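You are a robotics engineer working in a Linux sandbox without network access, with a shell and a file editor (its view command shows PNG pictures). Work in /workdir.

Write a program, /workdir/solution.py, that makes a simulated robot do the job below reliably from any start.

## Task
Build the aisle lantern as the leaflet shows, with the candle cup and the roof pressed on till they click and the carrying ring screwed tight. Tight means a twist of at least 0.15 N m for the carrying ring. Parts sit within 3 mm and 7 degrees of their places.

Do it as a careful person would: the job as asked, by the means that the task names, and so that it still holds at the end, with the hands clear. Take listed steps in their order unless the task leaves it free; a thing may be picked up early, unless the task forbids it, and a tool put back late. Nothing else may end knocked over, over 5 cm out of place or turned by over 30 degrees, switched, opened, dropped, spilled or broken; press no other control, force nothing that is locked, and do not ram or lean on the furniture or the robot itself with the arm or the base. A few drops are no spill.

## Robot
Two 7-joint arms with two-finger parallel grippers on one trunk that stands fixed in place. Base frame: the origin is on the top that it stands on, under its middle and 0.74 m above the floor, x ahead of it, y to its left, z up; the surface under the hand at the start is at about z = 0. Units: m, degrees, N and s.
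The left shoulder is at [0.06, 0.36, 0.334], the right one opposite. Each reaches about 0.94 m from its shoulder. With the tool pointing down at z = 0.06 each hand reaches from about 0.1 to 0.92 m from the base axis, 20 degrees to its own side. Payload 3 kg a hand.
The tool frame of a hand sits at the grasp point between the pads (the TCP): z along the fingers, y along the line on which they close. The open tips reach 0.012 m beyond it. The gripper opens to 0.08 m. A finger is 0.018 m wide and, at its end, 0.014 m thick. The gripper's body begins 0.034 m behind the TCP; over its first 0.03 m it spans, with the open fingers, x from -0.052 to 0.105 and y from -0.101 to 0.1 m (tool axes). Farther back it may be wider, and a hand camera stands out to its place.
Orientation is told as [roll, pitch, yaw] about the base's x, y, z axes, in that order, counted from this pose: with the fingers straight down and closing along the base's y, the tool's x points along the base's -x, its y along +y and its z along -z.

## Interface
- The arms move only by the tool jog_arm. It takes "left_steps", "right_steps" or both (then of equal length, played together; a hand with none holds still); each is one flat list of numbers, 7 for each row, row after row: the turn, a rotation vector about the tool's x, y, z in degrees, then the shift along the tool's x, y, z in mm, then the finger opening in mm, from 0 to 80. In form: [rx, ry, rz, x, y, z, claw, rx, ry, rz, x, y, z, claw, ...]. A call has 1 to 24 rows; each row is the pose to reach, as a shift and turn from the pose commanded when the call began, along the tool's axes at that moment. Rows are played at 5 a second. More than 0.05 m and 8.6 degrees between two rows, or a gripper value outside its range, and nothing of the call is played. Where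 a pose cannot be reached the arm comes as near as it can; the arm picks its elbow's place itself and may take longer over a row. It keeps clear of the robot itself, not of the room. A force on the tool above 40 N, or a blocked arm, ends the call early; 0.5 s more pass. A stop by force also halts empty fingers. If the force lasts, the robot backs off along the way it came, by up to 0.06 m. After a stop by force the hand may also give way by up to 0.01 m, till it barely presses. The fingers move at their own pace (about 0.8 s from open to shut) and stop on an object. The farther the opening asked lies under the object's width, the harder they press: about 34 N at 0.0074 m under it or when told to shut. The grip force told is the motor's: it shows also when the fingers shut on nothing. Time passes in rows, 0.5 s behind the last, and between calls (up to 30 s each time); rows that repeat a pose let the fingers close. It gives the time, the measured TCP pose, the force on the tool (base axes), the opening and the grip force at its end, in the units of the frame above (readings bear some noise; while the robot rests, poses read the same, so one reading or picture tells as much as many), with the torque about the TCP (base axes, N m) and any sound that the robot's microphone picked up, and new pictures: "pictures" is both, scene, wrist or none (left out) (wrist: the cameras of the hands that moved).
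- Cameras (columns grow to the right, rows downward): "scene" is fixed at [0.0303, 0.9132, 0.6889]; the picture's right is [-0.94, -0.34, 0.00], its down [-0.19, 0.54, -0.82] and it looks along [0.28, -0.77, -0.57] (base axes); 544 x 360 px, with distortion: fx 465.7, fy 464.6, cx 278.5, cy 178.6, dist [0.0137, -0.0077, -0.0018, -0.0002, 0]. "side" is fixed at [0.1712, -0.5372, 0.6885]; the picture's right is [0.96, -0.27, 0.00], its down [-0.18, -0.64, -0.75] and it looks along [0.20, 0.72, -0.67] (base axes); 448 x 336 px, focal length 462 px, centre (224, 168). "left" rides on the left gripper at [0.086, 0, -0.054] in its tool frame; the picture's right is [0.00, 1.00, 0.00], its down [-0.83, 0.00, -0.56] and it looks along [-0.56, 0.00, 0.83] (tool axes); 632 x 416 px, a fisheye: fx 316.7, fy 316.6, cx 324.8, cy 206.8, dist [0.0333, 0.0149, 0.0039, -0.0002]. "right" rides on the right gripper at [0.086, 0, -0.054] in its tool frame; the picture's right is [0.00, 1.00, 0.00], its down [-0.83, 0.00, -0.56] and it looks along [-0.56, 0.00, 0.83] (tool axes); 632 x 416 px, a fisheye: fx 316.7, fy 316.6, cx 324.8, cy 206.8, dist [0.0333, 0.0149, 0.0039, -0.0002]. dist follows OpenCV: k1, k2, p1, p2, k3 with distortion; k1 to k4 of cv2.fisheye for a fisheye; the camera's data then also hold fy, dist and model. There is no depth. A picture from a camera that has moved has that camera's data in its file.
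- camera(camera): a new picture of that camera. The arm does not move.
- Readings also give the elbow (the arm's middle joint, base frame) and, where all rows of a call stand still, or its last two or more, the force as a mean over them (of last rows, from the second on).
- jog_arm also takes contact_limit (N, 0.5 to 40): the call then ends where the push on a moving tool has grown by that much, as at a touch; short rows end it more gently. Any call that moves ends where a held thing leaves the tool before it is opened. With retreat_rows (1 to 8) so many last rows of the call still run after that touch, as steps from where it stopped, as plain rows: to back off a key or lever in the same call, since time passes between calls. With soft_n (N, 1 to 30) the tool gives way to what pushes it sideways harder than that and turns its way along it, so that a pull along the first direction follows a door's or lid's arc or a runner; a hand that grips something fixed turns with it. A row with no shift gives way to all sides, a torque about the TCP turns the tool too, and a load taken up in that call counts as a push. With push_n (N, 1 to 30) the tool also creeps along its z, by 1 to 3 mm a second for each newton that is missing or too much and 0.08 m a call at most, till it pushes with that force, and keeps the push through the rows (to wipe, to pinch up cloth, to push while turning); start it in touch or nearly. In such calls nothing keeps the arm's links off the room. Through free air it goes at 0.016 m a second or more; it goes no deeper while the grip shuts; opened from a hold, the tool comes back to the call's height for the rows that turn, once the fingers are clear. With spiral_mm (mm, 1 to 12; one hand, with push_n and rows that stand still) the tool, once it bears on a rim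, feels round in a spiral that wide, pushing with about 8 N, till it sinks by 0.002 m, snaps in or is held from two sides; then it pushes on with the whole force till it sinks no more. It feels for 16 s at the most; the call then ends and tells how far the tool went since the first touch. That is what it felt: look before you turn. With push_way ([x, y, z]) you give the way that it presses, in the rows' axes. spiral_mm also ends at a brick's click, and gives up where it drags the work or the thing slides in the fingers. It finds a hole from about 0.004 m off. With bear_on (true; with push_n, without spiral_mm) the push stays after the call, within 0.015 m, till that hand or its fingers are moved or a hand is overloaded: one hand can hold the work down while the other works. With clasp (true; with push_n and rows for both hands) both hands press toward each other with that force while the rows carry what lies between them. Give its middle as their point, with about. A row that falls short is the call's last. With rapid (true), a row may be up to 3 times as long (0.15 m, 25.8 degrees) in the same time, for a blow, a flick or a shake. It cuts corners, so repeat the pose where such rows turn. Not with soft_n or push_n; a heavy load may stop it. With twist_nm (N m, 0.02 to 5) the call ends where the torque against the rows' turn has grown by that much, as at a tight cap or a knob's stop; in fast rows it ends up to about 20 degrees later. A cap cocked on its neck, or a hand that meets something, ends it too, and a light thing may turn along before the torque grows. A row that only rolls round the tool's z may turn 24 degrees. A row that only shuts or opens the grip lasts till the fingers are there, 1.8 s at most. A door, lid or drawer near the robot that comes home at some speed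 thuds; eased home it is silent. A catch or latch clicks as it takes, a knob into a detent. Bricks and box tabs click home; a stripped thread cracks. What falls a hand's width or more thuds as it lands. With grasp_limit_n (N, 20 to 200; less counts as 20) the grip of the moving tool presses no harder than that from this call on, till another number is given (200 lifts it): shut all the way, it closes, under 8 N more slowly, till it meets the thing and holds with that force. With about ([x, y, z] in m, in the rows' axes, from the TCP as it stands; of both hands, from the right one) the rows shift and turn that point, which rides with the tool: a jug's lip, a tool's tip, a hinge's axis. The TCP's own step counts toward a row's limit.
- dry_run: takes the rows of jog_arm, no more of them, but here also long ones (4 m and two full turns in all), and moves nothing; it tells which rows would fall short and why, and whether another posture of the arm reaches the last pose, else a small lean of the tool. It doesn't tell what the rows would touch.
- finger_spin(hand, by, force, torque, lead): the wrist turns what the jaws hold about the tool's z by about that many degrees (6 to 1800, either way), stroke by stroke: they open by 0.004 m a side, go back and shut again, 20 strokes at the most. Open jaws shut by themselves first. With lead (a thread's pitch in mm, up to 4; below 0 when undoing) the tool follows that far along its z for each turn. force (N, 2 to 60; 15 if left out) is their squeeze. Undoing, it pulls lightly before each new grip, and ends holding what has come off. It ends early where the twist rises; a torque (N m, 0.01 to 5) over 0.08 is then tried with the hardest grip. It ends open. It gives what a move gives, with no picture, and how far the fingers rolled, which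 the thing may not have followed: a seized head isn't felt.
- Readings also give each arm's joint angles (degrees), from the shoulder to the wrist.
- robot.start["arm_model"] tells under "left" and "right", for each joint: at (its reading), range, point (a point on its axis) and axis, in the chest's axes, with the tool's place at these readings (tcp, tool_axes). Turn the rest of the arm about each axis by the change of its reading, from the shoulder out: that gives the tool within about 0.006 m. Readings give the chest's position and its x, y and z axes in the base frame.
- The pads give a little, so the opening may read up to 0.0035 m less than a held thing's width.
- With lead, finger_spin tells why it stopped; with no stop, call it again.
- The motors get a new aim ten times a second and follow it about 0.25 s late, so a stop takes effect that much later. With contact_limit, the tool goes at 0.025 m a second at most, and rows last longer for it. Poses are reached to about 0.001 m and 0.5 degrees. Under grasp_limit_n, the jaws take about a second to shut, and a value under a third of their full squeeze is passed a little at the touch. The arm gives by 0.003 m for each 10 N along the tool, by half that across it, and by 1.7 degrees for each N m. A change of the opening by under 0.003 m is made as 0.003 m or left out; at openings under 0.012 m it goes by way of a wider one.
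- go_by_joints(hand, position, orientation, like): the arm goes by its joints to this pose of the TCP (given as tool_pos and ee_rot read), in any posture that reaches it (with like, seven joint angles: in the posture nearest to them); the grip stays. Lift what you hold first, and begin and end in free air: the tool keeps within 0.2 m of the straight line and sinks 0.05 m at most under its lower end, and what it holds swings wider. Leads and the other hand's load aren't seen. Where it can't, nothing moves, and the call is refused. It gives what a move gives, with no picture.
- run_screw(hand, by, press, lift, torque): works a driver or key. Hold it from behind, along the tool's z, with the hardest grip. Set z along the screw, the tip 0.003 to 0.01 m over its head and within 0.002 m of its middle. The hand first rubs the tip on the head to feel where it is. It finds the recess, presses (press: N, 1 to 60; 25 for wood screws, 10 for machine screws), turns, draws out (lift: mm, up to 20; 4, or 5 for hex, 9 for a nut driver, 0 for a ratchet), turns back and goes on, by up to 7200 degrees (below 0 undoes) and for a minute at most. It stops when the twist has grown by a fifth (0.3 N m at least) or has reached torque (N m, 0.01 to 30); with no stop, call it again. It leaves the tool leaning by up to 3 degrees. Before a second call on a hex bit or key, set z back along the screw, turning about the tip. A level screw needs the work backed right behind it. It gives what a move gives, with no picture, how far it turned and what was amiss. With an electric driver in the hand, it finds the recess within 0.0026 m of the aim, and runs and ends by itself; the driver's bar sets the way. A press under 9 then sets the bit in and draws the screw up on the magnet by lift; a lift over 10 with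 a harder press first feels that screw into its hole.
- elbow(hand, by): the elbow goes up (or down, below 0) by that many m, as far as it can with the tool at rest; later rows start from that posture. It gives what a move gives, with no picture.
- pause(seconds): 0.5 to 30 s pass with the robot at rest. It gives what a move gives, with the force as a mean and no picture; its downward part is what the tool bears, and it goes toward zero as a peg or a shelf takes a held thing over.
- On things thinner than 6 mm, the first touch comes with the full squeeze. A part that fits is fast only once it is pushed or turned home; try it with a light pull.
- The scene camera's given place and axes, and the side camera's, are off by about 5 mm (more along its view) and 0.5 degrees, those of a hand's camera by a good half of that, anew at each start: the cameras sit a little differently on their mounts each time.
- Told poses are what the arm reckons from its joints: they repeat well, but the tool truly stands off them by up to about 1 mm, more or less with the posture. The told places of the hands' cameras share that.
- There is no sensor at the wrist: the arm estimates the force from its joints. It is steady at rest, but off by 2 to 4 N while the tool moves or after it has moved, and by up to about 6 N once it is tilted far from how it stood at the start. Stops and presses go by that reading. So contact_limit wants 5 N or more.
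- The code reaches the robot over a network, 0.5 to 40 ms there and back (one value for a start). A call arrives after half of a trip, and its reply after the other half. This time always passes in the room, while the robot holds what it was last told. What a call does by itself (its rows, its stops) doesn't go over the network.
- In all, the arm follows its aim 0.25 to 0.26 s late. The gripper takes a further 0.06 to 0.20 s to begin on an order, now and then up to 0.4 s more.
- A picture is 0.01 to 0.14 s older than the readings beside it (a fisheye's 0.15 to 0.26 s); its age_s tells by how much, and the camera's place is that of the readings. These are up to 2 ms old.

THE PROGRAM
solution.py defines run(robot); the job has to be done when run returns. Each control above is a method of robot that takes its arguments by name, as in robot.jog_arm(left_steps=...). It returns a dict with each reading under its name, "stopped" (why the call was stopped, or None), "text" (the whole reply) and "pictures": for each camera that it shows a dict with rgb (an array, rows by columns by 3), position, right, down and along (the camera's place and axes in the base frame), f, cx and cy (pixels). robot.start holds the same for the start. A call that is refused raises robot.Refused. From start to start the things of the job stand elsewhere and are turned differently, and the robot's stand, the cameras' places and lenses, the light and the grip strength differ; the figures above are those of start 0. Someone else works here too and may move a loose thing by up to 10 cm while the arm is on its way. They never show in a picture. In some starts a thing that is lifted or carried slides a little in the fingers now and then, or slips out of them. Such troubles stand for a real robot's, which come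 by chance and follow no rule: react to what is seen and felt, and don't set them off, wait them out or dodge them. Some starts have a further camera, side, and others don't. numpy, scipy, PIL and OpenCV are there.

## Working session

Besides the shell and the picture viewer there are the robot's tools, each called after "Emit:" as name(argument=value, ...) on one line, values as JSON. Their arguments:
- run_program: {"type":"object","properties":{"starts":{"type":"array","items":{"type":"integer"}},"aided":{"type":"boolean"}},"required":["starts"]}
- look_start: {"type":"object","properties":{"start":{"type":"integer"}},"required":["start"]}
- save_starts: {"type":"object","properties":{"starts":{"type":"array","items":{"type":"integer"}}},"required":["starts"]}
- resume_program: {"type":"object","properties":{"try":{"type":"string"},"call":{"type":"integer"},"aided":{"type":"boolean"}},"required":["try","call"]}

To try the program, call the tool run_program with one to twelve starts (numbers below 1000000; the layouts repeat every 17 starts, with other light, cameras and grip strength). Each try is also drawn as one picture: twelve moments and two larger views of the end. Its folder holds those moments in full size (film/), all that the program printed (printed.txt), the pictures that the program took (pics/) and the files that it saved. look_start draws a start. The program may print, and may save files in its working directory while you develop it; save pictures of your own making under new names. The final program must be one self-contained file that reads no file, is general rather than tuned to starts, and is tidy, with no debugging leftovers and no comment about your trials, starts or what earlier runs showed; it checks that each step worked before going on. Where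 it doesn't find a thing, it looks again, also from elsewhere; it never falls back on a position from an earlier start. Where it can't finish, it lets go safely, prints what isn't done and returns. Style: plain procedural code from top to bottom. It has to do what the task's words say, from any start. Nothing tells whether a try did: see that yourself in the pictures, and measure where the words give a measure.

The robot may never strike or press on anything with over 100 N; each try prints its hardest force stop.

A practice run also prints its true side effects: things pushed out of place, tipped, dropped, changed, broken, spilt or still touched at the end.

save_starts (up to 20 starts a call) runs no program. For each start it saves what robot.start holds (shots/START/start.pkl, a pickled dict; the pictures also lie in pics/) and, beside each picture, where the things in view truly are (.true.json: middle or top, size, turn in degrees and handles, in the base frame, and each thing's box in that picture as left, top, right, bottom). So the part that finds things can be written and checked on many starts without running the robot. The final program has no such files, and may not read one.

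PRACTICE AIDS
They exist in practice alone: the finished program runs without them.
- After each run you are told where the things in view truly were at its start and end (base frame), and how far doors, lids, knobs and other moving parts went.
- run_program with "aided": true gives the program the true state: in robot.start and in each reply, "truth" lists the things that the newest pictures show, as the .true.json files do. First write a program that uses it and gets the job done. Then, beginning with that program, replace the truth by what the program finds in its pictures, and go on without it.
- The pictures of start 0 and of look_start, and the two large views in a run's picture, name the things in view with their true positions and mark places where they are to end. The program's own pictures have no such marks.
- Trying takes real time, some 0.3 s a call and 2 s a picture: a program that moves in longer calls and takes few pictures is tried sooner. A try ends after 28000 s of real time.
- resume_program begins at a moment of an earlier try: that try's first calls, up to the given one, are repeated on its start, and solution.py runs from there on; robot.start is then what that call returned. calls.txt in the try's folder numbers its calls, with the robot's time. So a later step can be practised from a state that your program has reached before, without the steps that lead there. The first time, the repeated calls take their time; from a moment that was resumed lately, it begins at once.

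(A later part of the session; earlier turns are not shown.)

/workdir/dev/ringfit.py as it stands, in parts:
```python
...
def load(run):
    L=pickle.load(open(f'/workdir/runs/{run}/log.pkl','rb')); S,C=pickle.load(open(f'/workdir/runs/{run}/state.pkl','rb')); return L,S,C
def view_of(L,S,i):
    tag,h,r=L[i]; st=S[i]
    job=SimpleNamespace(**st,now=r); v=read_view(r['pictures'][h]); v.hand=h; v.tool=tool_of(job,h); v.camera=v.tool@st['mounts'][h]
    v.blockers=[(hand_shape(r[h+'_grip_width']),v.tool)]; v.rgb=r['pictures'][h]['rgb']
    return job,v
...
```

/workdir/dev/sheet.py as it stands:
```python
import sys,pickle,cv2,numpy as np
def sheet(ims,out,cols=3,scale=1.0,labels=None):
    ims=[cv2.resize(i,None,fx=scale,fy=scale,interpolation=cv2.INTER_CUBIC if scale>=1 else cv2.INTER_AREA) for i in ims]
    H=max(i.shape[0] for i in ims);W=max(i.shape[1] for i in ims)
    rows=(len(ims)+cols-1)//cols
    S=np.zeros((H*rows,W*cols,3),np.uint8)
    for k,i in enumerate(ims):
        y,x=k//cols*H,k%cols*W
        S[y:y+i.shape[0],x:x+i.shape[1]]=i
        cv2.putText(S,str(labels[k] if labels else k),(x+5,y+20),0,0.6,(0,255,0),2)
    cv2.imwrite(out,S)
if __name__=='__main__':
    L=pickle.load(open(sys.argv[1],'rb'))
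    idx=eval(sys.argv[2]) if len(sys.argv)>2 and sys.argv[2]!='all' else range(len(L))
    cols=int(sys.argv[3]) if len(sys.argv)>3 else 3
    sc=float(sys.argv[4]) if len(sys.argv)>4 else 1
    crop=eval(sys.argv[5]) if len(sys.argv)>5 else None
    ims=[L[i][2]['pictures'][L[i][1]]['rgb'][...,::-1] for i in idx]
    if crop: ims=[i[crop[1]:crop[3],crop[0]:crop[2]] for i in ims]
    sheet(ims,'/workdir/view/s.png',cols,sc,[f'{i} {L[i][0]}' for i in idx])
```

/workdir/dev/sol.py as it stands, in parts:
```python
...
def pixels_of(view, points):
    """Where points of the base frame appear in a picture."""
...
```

```bash
cd /workdir/runs; for s in 35 36 37 41 42 43 44 45 46 48 49 54; do echo "== $s $(grep -c 'back in slot' 025_start$s/trace.txt) back"; grep "DROP\|Trouble\|Error\|stopped" 025_start$s/trace.txt | grep -v "back in slot\|left the tool; the\|raise" | cut -c1-170; done
```

```text
== 35 0 back
sol.Trouble: the pane 3 slipped out of the fingers
== 36 5 back
DROP cup 7 0 pics 25 [0.444 0.169] [([0.444, 0.169, 0.024], 180.0, 0)]
DROP cup 7 40 pics 31 [0.445 0.169] [([0.495, 0.214, 0.021], 94.0, 80)]
DROP candle 5 0 pics 37 [0.215 0.272] [([0.217, 0.278, 0.026], -42.0, 0)]
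sol.Trouble: the right arm has no way there: it found no way there; nothing moved
== 37 2 back
DROP pane 2 4 pics 22 in block [ 0.004 -0.003  0.084] yaw -90 tilt 27 [0.028, 0.139]
DROP candle 6 0 pics 28 [0.473 0.051] [([0.508, 0.044, 0.028], 53.0, 60)]
sol.Trouble: the right arm has no way there: it found no way there; nothing moved
== 41 0 back
sol.Trouble: the pane 1 slipped out of the fingers
== 42 5 back
DROP cup 7 0 pics 35 [0.312 0.38 ] [([0.309, 0.38, 0.024], 56.0, 0)]
sol.Trouble: the right arm has no way there: it found no way there; nothing moved
== 43 0 back
DROP pane 4 4 pics 26 in block [0.12  0.114 0.002] yaw -5 tilt 90 [0.0, 0.003]
DROP candle 6 0 pics 32 [0.236 0.281] [([0.236, 0.281, 0.026], -180.0, 0)]
DROP candle 5 40 pics 38 [0.236 0.281] [([0.262, 0.286, 0.026], 179.0, 0)]
DROP candle 3 50 pics 44 [0.262 0.286] [([0.249, 0.293, 0.026], 179.0, 0)]
DROP candle 5 60 pics 50 [0.249 0.293] [([0.274, 0.298, 0.026], 179.0, 0)]
sol.Trouble: the right arm has no way there: it found no way there; nothing moved
== 44 2 back
DROP pane 1 5 pics 20 in block [-0.045 -0.003  0.084] yaw -90 tilt 27 [0.028, 0.139]
DROP cup 4 0 pics 26 [0.468 0.13 ] [([0.466, 0.132, 0.024], -72.0, 0)]
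DROP cup 6 40 pics 32 [0.466 0.132] [([0.42, 0.01, 0.021], -160.0, 80)]
DROP candle 5 0 pics 38 [0.333 0.432] []
== 45 5 back
DROP candle 6 0 pics 36 [0.402 0.112] [([0.444, 0.085, 0.018], -123.0, 90)]
DROP cup 6 0 pics 42 [0.222 0.193] [([0.221, 0.226, 0.021], 177.0, 80)]
== 46 0 back
sol.Trouble: the pane 2 slipped out of the fingers
== 48 1 back
DROP pane 1 3 pics 14 in block [-0.044 -0.001  0.084] yaw -89 tilt 27 [0.028, 0.139]
DROP cup 5 0 pics 20 [0.506 0.134] [([0.504, 0.134, 0.024], 3.0, 0)]
DROP cup 5 40 pics 26 [0.506 0.133] [([0.533, 0.169, 0.021], -63.0, 77)]
DROP candle 6 0 pics 32 [0.318 0.339] [([0.371, 0.341, 0.018], 92.0, 90)]
== 49 5 back
sol.Trouble: the right arm has no way there: it found no way there; nothing moved
== 54 0 back
sol.Trouble: the right arm has no way there: it found no way there; nothing moved
```

```bash
cd /workdir/runs; for s in 36 37 42 43 49 54; do echo "== $s"; grep -A40 "During handling\|Traceback" 025_start$s/trace.txt | grep ", in " | awk '{printf "%s ", $NF}'; echo; tail -3 025_start$s/calls.txt | cut -c1-330; done
```

```text
== 36
main drops report look_round follow swing 
193 339.0 s go_by_joints
194 340.0 s pause
195 340.0 s camera
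== 37
main drops report look_round travel follow swing 
148 264.1 s jog_arm
149 266.6 s pause
150 268.1 s go_by_joints
== 42
main drops report look_round travel follow swing 
176 309.5 s jog_arm
177 312.1 s pause
178 314.0 s go_by_joints
== 43
main drops report look_round travel follow swing 
249 448.1 s pause
250 449.9 s go_by_joints
251 452.6 s go_by_joints
== 49
main drops report look_round follow swing 
135 236.2 s pause
136 236.2 s camera
137 238.5 s go_by_joints
== 54
main drops report look_round travel follow swing 
120 223.0 s jog_arm
121 225.5 s pause
122 227.2 s go_by_joints
```

```bash
cd /workdir/dev; cat > crops.py <<'EOF'
from ringfit import *
from sheet import sheet
def crops(items,r=55,scale=2.5,cols=8):
    ims=[];labs=[]
    for run,idx,c in items:
        L,S,C=load(run)
        for i in idx:
            job,v=view_of(L,S,i); p=pixels_of(v,np.array(c)).astype(int); im=np.pad(v.rgb[...,::-1],((300,300),(300,300),(0,0))); p=np.clip(p+300,r,[932-r,716-r]) 
            ims.append(im[p[1]-r:p[1]+r,p[0]-r:p[0]+r]); labs.append(f'{run[-2:]}/{i}')
    sheet(ims,'/workdir/view/s.png',cols,scale,labs)
if __name__=='__main__': eval('crops('+sys.argv[1]+')')
EOF
python3 crops.py "[('025_start45',range(36,40),(0.444,0.085,0.018)),('025_start48',range(32,36),(0.371,0.341,0.018)),('025_start37',range(28,32),(0.508,0.044,0.028)),('025_start43',range(32,36),(0.236,0.281,0.026)),('025_start36',range(31,35),(0.495,0.214,0.021)),('025_start48',range(26,30),(0.533,0.169,0.021))],45,2,8"
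```

```text
(no output)
```

View /workdir/view/s.png

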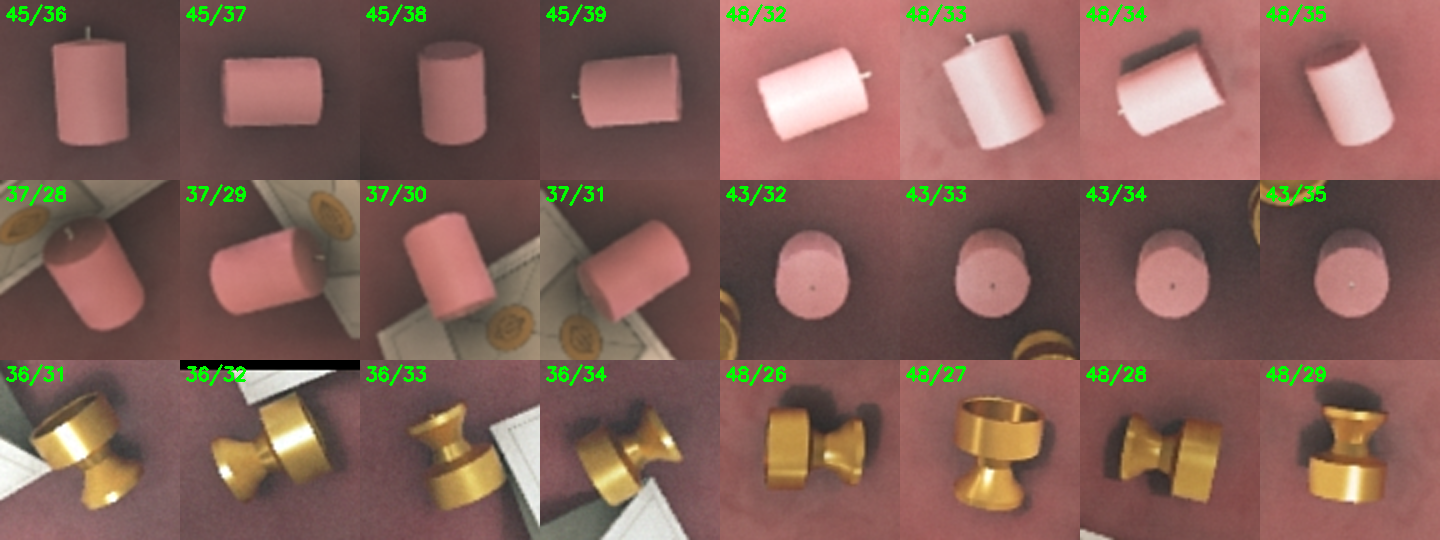

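```bash
cd /workdir; wc -l src/*.py dev/*.py; cat src/p1*.py src/p2*.py
```

```text
    79 src/p1_basics.py
   166 src/p2_shapes.py
   297 src/p3_vision.py
   340 src/p4_arms.py
   195 src/p5_world.py
   215 src/p6_plan.py
   167 src/p7_hands.py
   304 src/p8_job.py
     5 dev/build.py
    91 dev/bundle.py
    11 dev/calls.py
    11 dev/crops.py
    42 dev/dbg.py
    24 dev/dbg2.py
    23 dev/dbg3.py
    62 dev/e1.py
    33 dev/e2.py
   112 dev/e3.py
     9 dev/ed.py
    36 dev/feas.py
    26 dev/fing.py
    23 dev/geo.py
   145 dev/harness.py
     7 dev/heard.py
    70 dev/kin.py
    72 dev/lib.py
    13 dev/probe_eval.py
    20 dev/ringcal.py
    27 dev/ringfit.py
    59 dev/ringtest.py
    27 dev/scores.py
    45 dev/search_test.py
    20 dev/sheet.py
  1763 dev/sol.py
     4 dev/stub.py
    22 dev/survey_test.py
     5 dev/tr.py
    31 dev/truth.py
    47 dev/vis.py
    14 dev/way.py
  4662 total
"""Builds the aisle lantern: cup, candle, four panes, roof, hood and carrying ring.

Lengths are in metres and angles in degrees unless a name says otherwise. A pose is a 4x4 matrix.
"""
import itertools
import re
from types import SimpleNamespace

import cv2
import numpy as np
from scipy import ndimage
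from scipy.optimize import least_squares
from scipy.sparse.csgraph import dijkstra
from scipy.spatial import ConvexHull, cKDTree
from scipy.spatial.distance import cdist
from scipy.spatial.transform import Rotation

HANDS = ("left", "right")
OTHER = {"left": "right", "right": "left"}


class Trouble(Exception):
    """A step did not work out."""


# ---------------------------------------------------------------- poses


def shift(x=0.0, y=0.0, z=0.0):
    pose = np.eye(4)
    pose[:3, 3] = x, y, z
    return pose


def turn(axes, angles):
    pose = np.eye(4)
    pose[:3, :3] = Rotation.from_euler(axes, angles, degrees=True).as_matrix()
    return pose


def inverse(pose):
    return np.linalg.inv(pose)


def carried(pose, points):
    return points @ pose[:3, :3].T + pose[:3, 3]


def nudged(pose, step):
    """The pose shifted and turned (radians) along its own axes."""
    change = shift(*step[:3])
    change[:3, :3] = Rotation.from_rotvec(step[3:]).as_matrix()
    return pose @ change


def difference(pose, other):
    """The step with which nudged() takes one pose to the other."""
    change = inverse(pose) @ other
    return np.r_[change[:3, 3], Rotation.from_matrix(change[:3, :3]).as_rotvec()]


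def distance(pose, other):
    return np.linalg.norm(pose[:3, 3] - other[:3, 3])


def heading(vector):
    return np.degrees(np.arctan2(vector[1], vector[0]))


def lean(pose):
    """The angle between a pose's z and the vertical."""
    return np.degrees(np.arccos(np.clip(pose[2, 2], -1, 1)))


def unit(vectors):
    return vectors / (np.linalg.norm(vectors, axis=-1, keepdims=True) + 1e-15)


DOWN = turn("y", 180)


# ---------------------------------------------------------------- shapes of the things
# A shape is a set of surfaces, each a grid of corners: rows follow a profile from the bottom up,
# columns go round it. Every thing has its origin in the middle of its foot.


def lathe(profile, sides=36):
    """The surface that a profile of (radius, height) in mm sweeps round z."""
    angles = np.arange(sides) * 2 * np.pi / sides
    return np.array([[(radius * np.cos(a), radius * np.sin(a), z) for a in angles] for radius, z in profile]) / 1000


def stack(levels, x=0, y=0):
    """The surface through rectangles of (half length, half width, height) round (x, y), all in mm."""
    return np.array([[(x + u * length, y + v * width, z) for u, v in ((1, 1), (-1, 1), (-1, -1), (1, -1))]
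                     for length, width, z in levels]) / 1000


def squares(levels, x=0, y=0):
    return stack([(half, half, z) for half, z in levels], x, y)


def torus(radius, tube, height):
    angles = np.radians(np.arange(-180, 181, 30))
    profile = np.column_stack([radius + tube * np.cos(angles), tube * np.sin(angles)])
    return carried(shift(z=height / 1000) @ turn("x", 90), lathe(profile, 32))


def post(inner, outer, floor, levels):
    """A corner post with a groove in each of two sides; levels are (outer wall of the grooves, height)."""
    rows = [[(x, y, z) for x, y in ((outer, outer), (inner, outer), (inner, wall), (floor, wall), (floor, floor),
                                    (wall, floor), (wall, inner), (outer, inner))] for wall, z in levels]
    return np.array(rows + [[(outer - 1, outer - 1, levels[-1][1])] * 8]) / 1000


def copies(angles, *grids):
    return [carried(turn("z", angle), grid) for angle in angles for grid in grids]


def edge_samples(starts, ends, normals, other_normals, spacing):
    """Rows of place, direction and the normals of both faces, spread along edges."""
    lengths = np.linalg.norm(ends - starts, axis=1)
    real = (lengths > 1e-5) & (np.sum(normals * other_normals, axis=1) < 0.9999)
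    counts = np.where(real, np.maximum(1, np.round(lengths / spacing)), 0).astype(int)
    index = np.repeat(np.arange(len(counts)), counts)
    part = (np.arange(len(index)) - (np.cumsum(counts) - counts)[index] + 0.5) / counts[index]
    along = (ends - starts)[index]
    return np.hstack([starts[index] + part[:, None] * along, unit(along), normals[index], other_normals[index]])


def face_samples(quads, normals, spacing):
    """Rows of place and normal, spread over faces."""
    rows = []
    for (a, b, c, d), normal in zip(quads, normals):
        counts = [int(np.linalg.norm(side) / spacing) + 1 for side in ((b - a + c - d) / 2, d - a)]
        u, v = (w.reshape(-1, 1) for w in np.meshgrid(*[(np.arange(n) + 0.5) / n for n in counts]))
        places = (1 - v) * (a + u * (b - a)) + v * (d + u * (c - d))
        rows.append(np.hstack([places, np.tile(normal, (len(places), 1))]))
    return np.vstack(rows)


def shape(colour, *grids, spacing=0.002):
    """Samples of the edges and faces of some surfaces, and a thinned shell of points for collision checks."""
    edges, all_quads, all_normals = [], [], []
    for grid in grids:
        beside = np.roll(grid, -1, axis=1)
        quads = np.stack([grid[:-1], beside[:-1], beside[1:], grid[1:]], axis=2)
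        normals = unit(np.cross(quads[:, :, 2] - quads[:, :, 0], quads[:, :, 3] - quads[:, :, 1]))
        for group in ((grid[1:-1], beside[1:-1], normals[:-1], normals[1:]),
                      (grid[:-1], grid[1:], np.roll(normals, 1, axis=1), normals)):
            edges.append(edge_samples(*(a.reshape(-1, 3) for a in group), spacing))
        all_quads.append(quads.reshape(-1, 4, 3))
        all_normals.append(normals.reshape(-1, 3))
    edges, quads, normals = np.vstack(edges), np.vstack(all_quads), np.vstack(all_normals)
    faces = face_samples(quads, normals, 4 * spacing)
    points = np.vstack([edges[:, :3], faces[:, :3]])
    return SimpleNamespace(colour=colour, grids=grids, quads=quads, normals=normals, edges=edges,
                           outline=hull_edges(quads.reshape(-1, 3), spacing), faces=thinned(faces, 3 * spacing),
                           shell=thinned(points, 3 * spacing), low=points.min(axis=0), high=points.max(axis=0))


def hull_edges(corners, spacing):
    """Edge samples of the convex hull in random order, the sharp edges taken most often."""
    hull = ConvexHull(corners)
    normals = hull.equations[:, :3]
    edges = np.vstack([edge_samples(corners[hull.simplices[:, k - 1]], corners[hull.simplices[:, k - 2]], normals,
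                                    normals[hull.neighbors[:, k]], spacing) for k in range(3)])
    bends = np.arccos(np.sum(edges[:, 6:9] * edges[:, 9:], axis=1))
    return np.random.default_rng(0).choice(edges, 600, p=bends / bends.sum())


def thinned(rows, spacing):
    """One of the rows from each cube of that size, in random order."""
    index = np.unique(np.floor(rows[:, :3] / spacing), axis=0, return_index=True)[1]
    return rows[np.random.default_rng(0).permutation(index)]


def hand_shape(width):
    """The fingers and the gripper's body, a little larger than they are, in the tool frame."""
    finger = np.vstack([stack([(length, (outer - inner) / 2, z)], y=width * 500 + (outer + inner) / 2)
                        for length, inner, outer, z in ((13, 12, 36, -40), (12, 14, 30, -22), (10, 7, 17, -7.5),
                                                        (10, -0.5, 17, -7), (10, -0.5, 15.5, 11), (0, 7, 7, 11))])
    return shape("grey", *copies((0, 180), finger), stack([(25, 104, -70), (25, 104, -32), (0, 0, -32)]), spacing=0.01)


def finger_marks(width):
    """The edges of the finger pads that the hand's camera sees sharply, as a shape without faces."""
    lines = np.array([[(9, 1.5, 9.4), (9, 7.5, 9.4)], [(9, 9.3, -5), (9, 9.3, 7.5)], [(9, 14.3, -5), (9, 14.3, 7.5)],
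                      [(-8, 7.8, -6.2), (7, 7.8, -6.2)], [(-7.3, 1.5, -6.2), (-7.3, 7, -6.2)]]) / 1000
    lines = np.vstack([(lines + [0, width / 2, 0]) * [1, side, 1] for side in (1, -1)])
    normals = [np.tile(normal, (len(lines), 1)) for normal in ((1.0, 0, 0), (0, 0, -1.0))]
    return SimpleNamespace(edges=edge_samples(lines[:, 0], lines[:, 1], *normals, 0.0005), quads=np.zeros((0, 4, 3)))


QUARTERS = (0, 90, 180, 270)
SHAPES = {
    "leaflet": shape("white", stack([(210, 96.5, 0), (210, 1, 265), (0, 0, 265)]), spacing=0.004),
    "frame": shape("white", squares([(0, 0), (67.2, 0), (67.2, 8.4), (61.8, 8.4), (61.8, 18), (0, 18)]),
                   lathe([(5.4, 18), (5.4, 25), (0, 25)], 16),
                   *copies(QUARTERS, post(45, 59.1, 49.05, [(54, 18), (54, 137.7), (56, 142)]),
                           squares([(2.55, 18), (2.55, 137.7), (1.9, 142), (0, 142)], 47.4, 47.4))),
    "roof": shape("white", squares([(0, 0), (63.25, 0), (63.25, 11.2), (17.8, 49.7), (17.8, 68), (0, 68)]),
                  lathe([(3.9, 68), (3.9, 91.2), (0, 91.2)], 16)),
    "block": shape("yellow", stack([(0, 0, 0), (96, 40, 0), (96, 40, 31.7), (0, 0, 31.7)])),
    "hood": shape("yellow", lathe([(4.5, 0), (27.15, 0), (27.15, 9), (15.8, 12.1), (4.5, 12.1), (4.5, 0)])),
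    "cup": shape("yellow", lathe([(0, 0), (19.05, 0), (19.05, 3), (6.65, 15.8), (6.65, 20), (22.25, 29), (22.25, 47.5),
                                  (18.3, 47.5), (18.3, 33), (0, 33)])),
    "ring": shape("yellow", lathe([(0, 10), (4.8, 10), (4.8, 0), (14, 0), (14, 11.2), (4.5, 21), (0, 21)]),
                  torus(15.1, 2.85, 36.6)),
    "candle": shape("pink", lathe([(0, 0), (18, 0), (18, 49.2), (0, 49.2)])),
    "pane": shape("yellow", carried(shift(z=0.0615) @ turn("x", 90), stack(
        [(41.5, 54.5, -1.5), (48.5, 61.5, -1.5), (48.5, 61.5, 1.5), (41.5, 54.5, 1.5), (41.5, 54.5, -1.5)]))),
}
# The candle's side has the colour of the table, so only its top tells where it is.
SHAPES["candle"].faces = SHAPES["candle"].faces[SHAPES["candle"].faces[:, 5] > 0.5]
# After how many degrees round the vertical a thing on the table looks the same again; the others are round.
PERIODS = {"leaflet": 180, "frame": 90, "roof": 90, "block": 180, "pane": 180, "ring": 360}
# Where the panes stand in their block, and where in the frame.
SLOTS = [shift(x, 0, 0.008) @ turn("z", 90) for x in (-0.072, -0.024, 0.024, 0.072)]
GROOVES = [turn("z", angle) @ shift(0, 0.0518, 0.018) for angle in QUARTERS]


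def kind_of(name):
    return name.split()[0]


def shape_of(name):
    return SHAPES[kind_of(name)]


def joined(members):
    """One shape from pairs of name and pose, in the colour of the first."""
    return shape(shape_of(members[0][0]).colour,
                 *(carried(pose, grid) for name, pose in members for grid in shape_of(name).grids))


def ring_lying(roll):
    """The pose in which the ring rests on its nut and its loop, rolled that far round its own axis."""
    nut, loop = (grid.reshape(-1, 3) for grid in SHAPES["ring"].grids)
    poses = [turn("zx", (roll, tilt)) for tilt in np.arange(75, 115, 0.5)]
    pose = min(poses, key=lambda pose: abs(carried(pose, nut)[:, 2].min() - carried(pose, loop)[:, 2].min()))
    return shift(z=-carried(pose, nut)[:, 2].min()) @ pose


RING_RESTS = [ring_lying(roll) for roll in (0, 30, -30, 60, -60, 90)]
```

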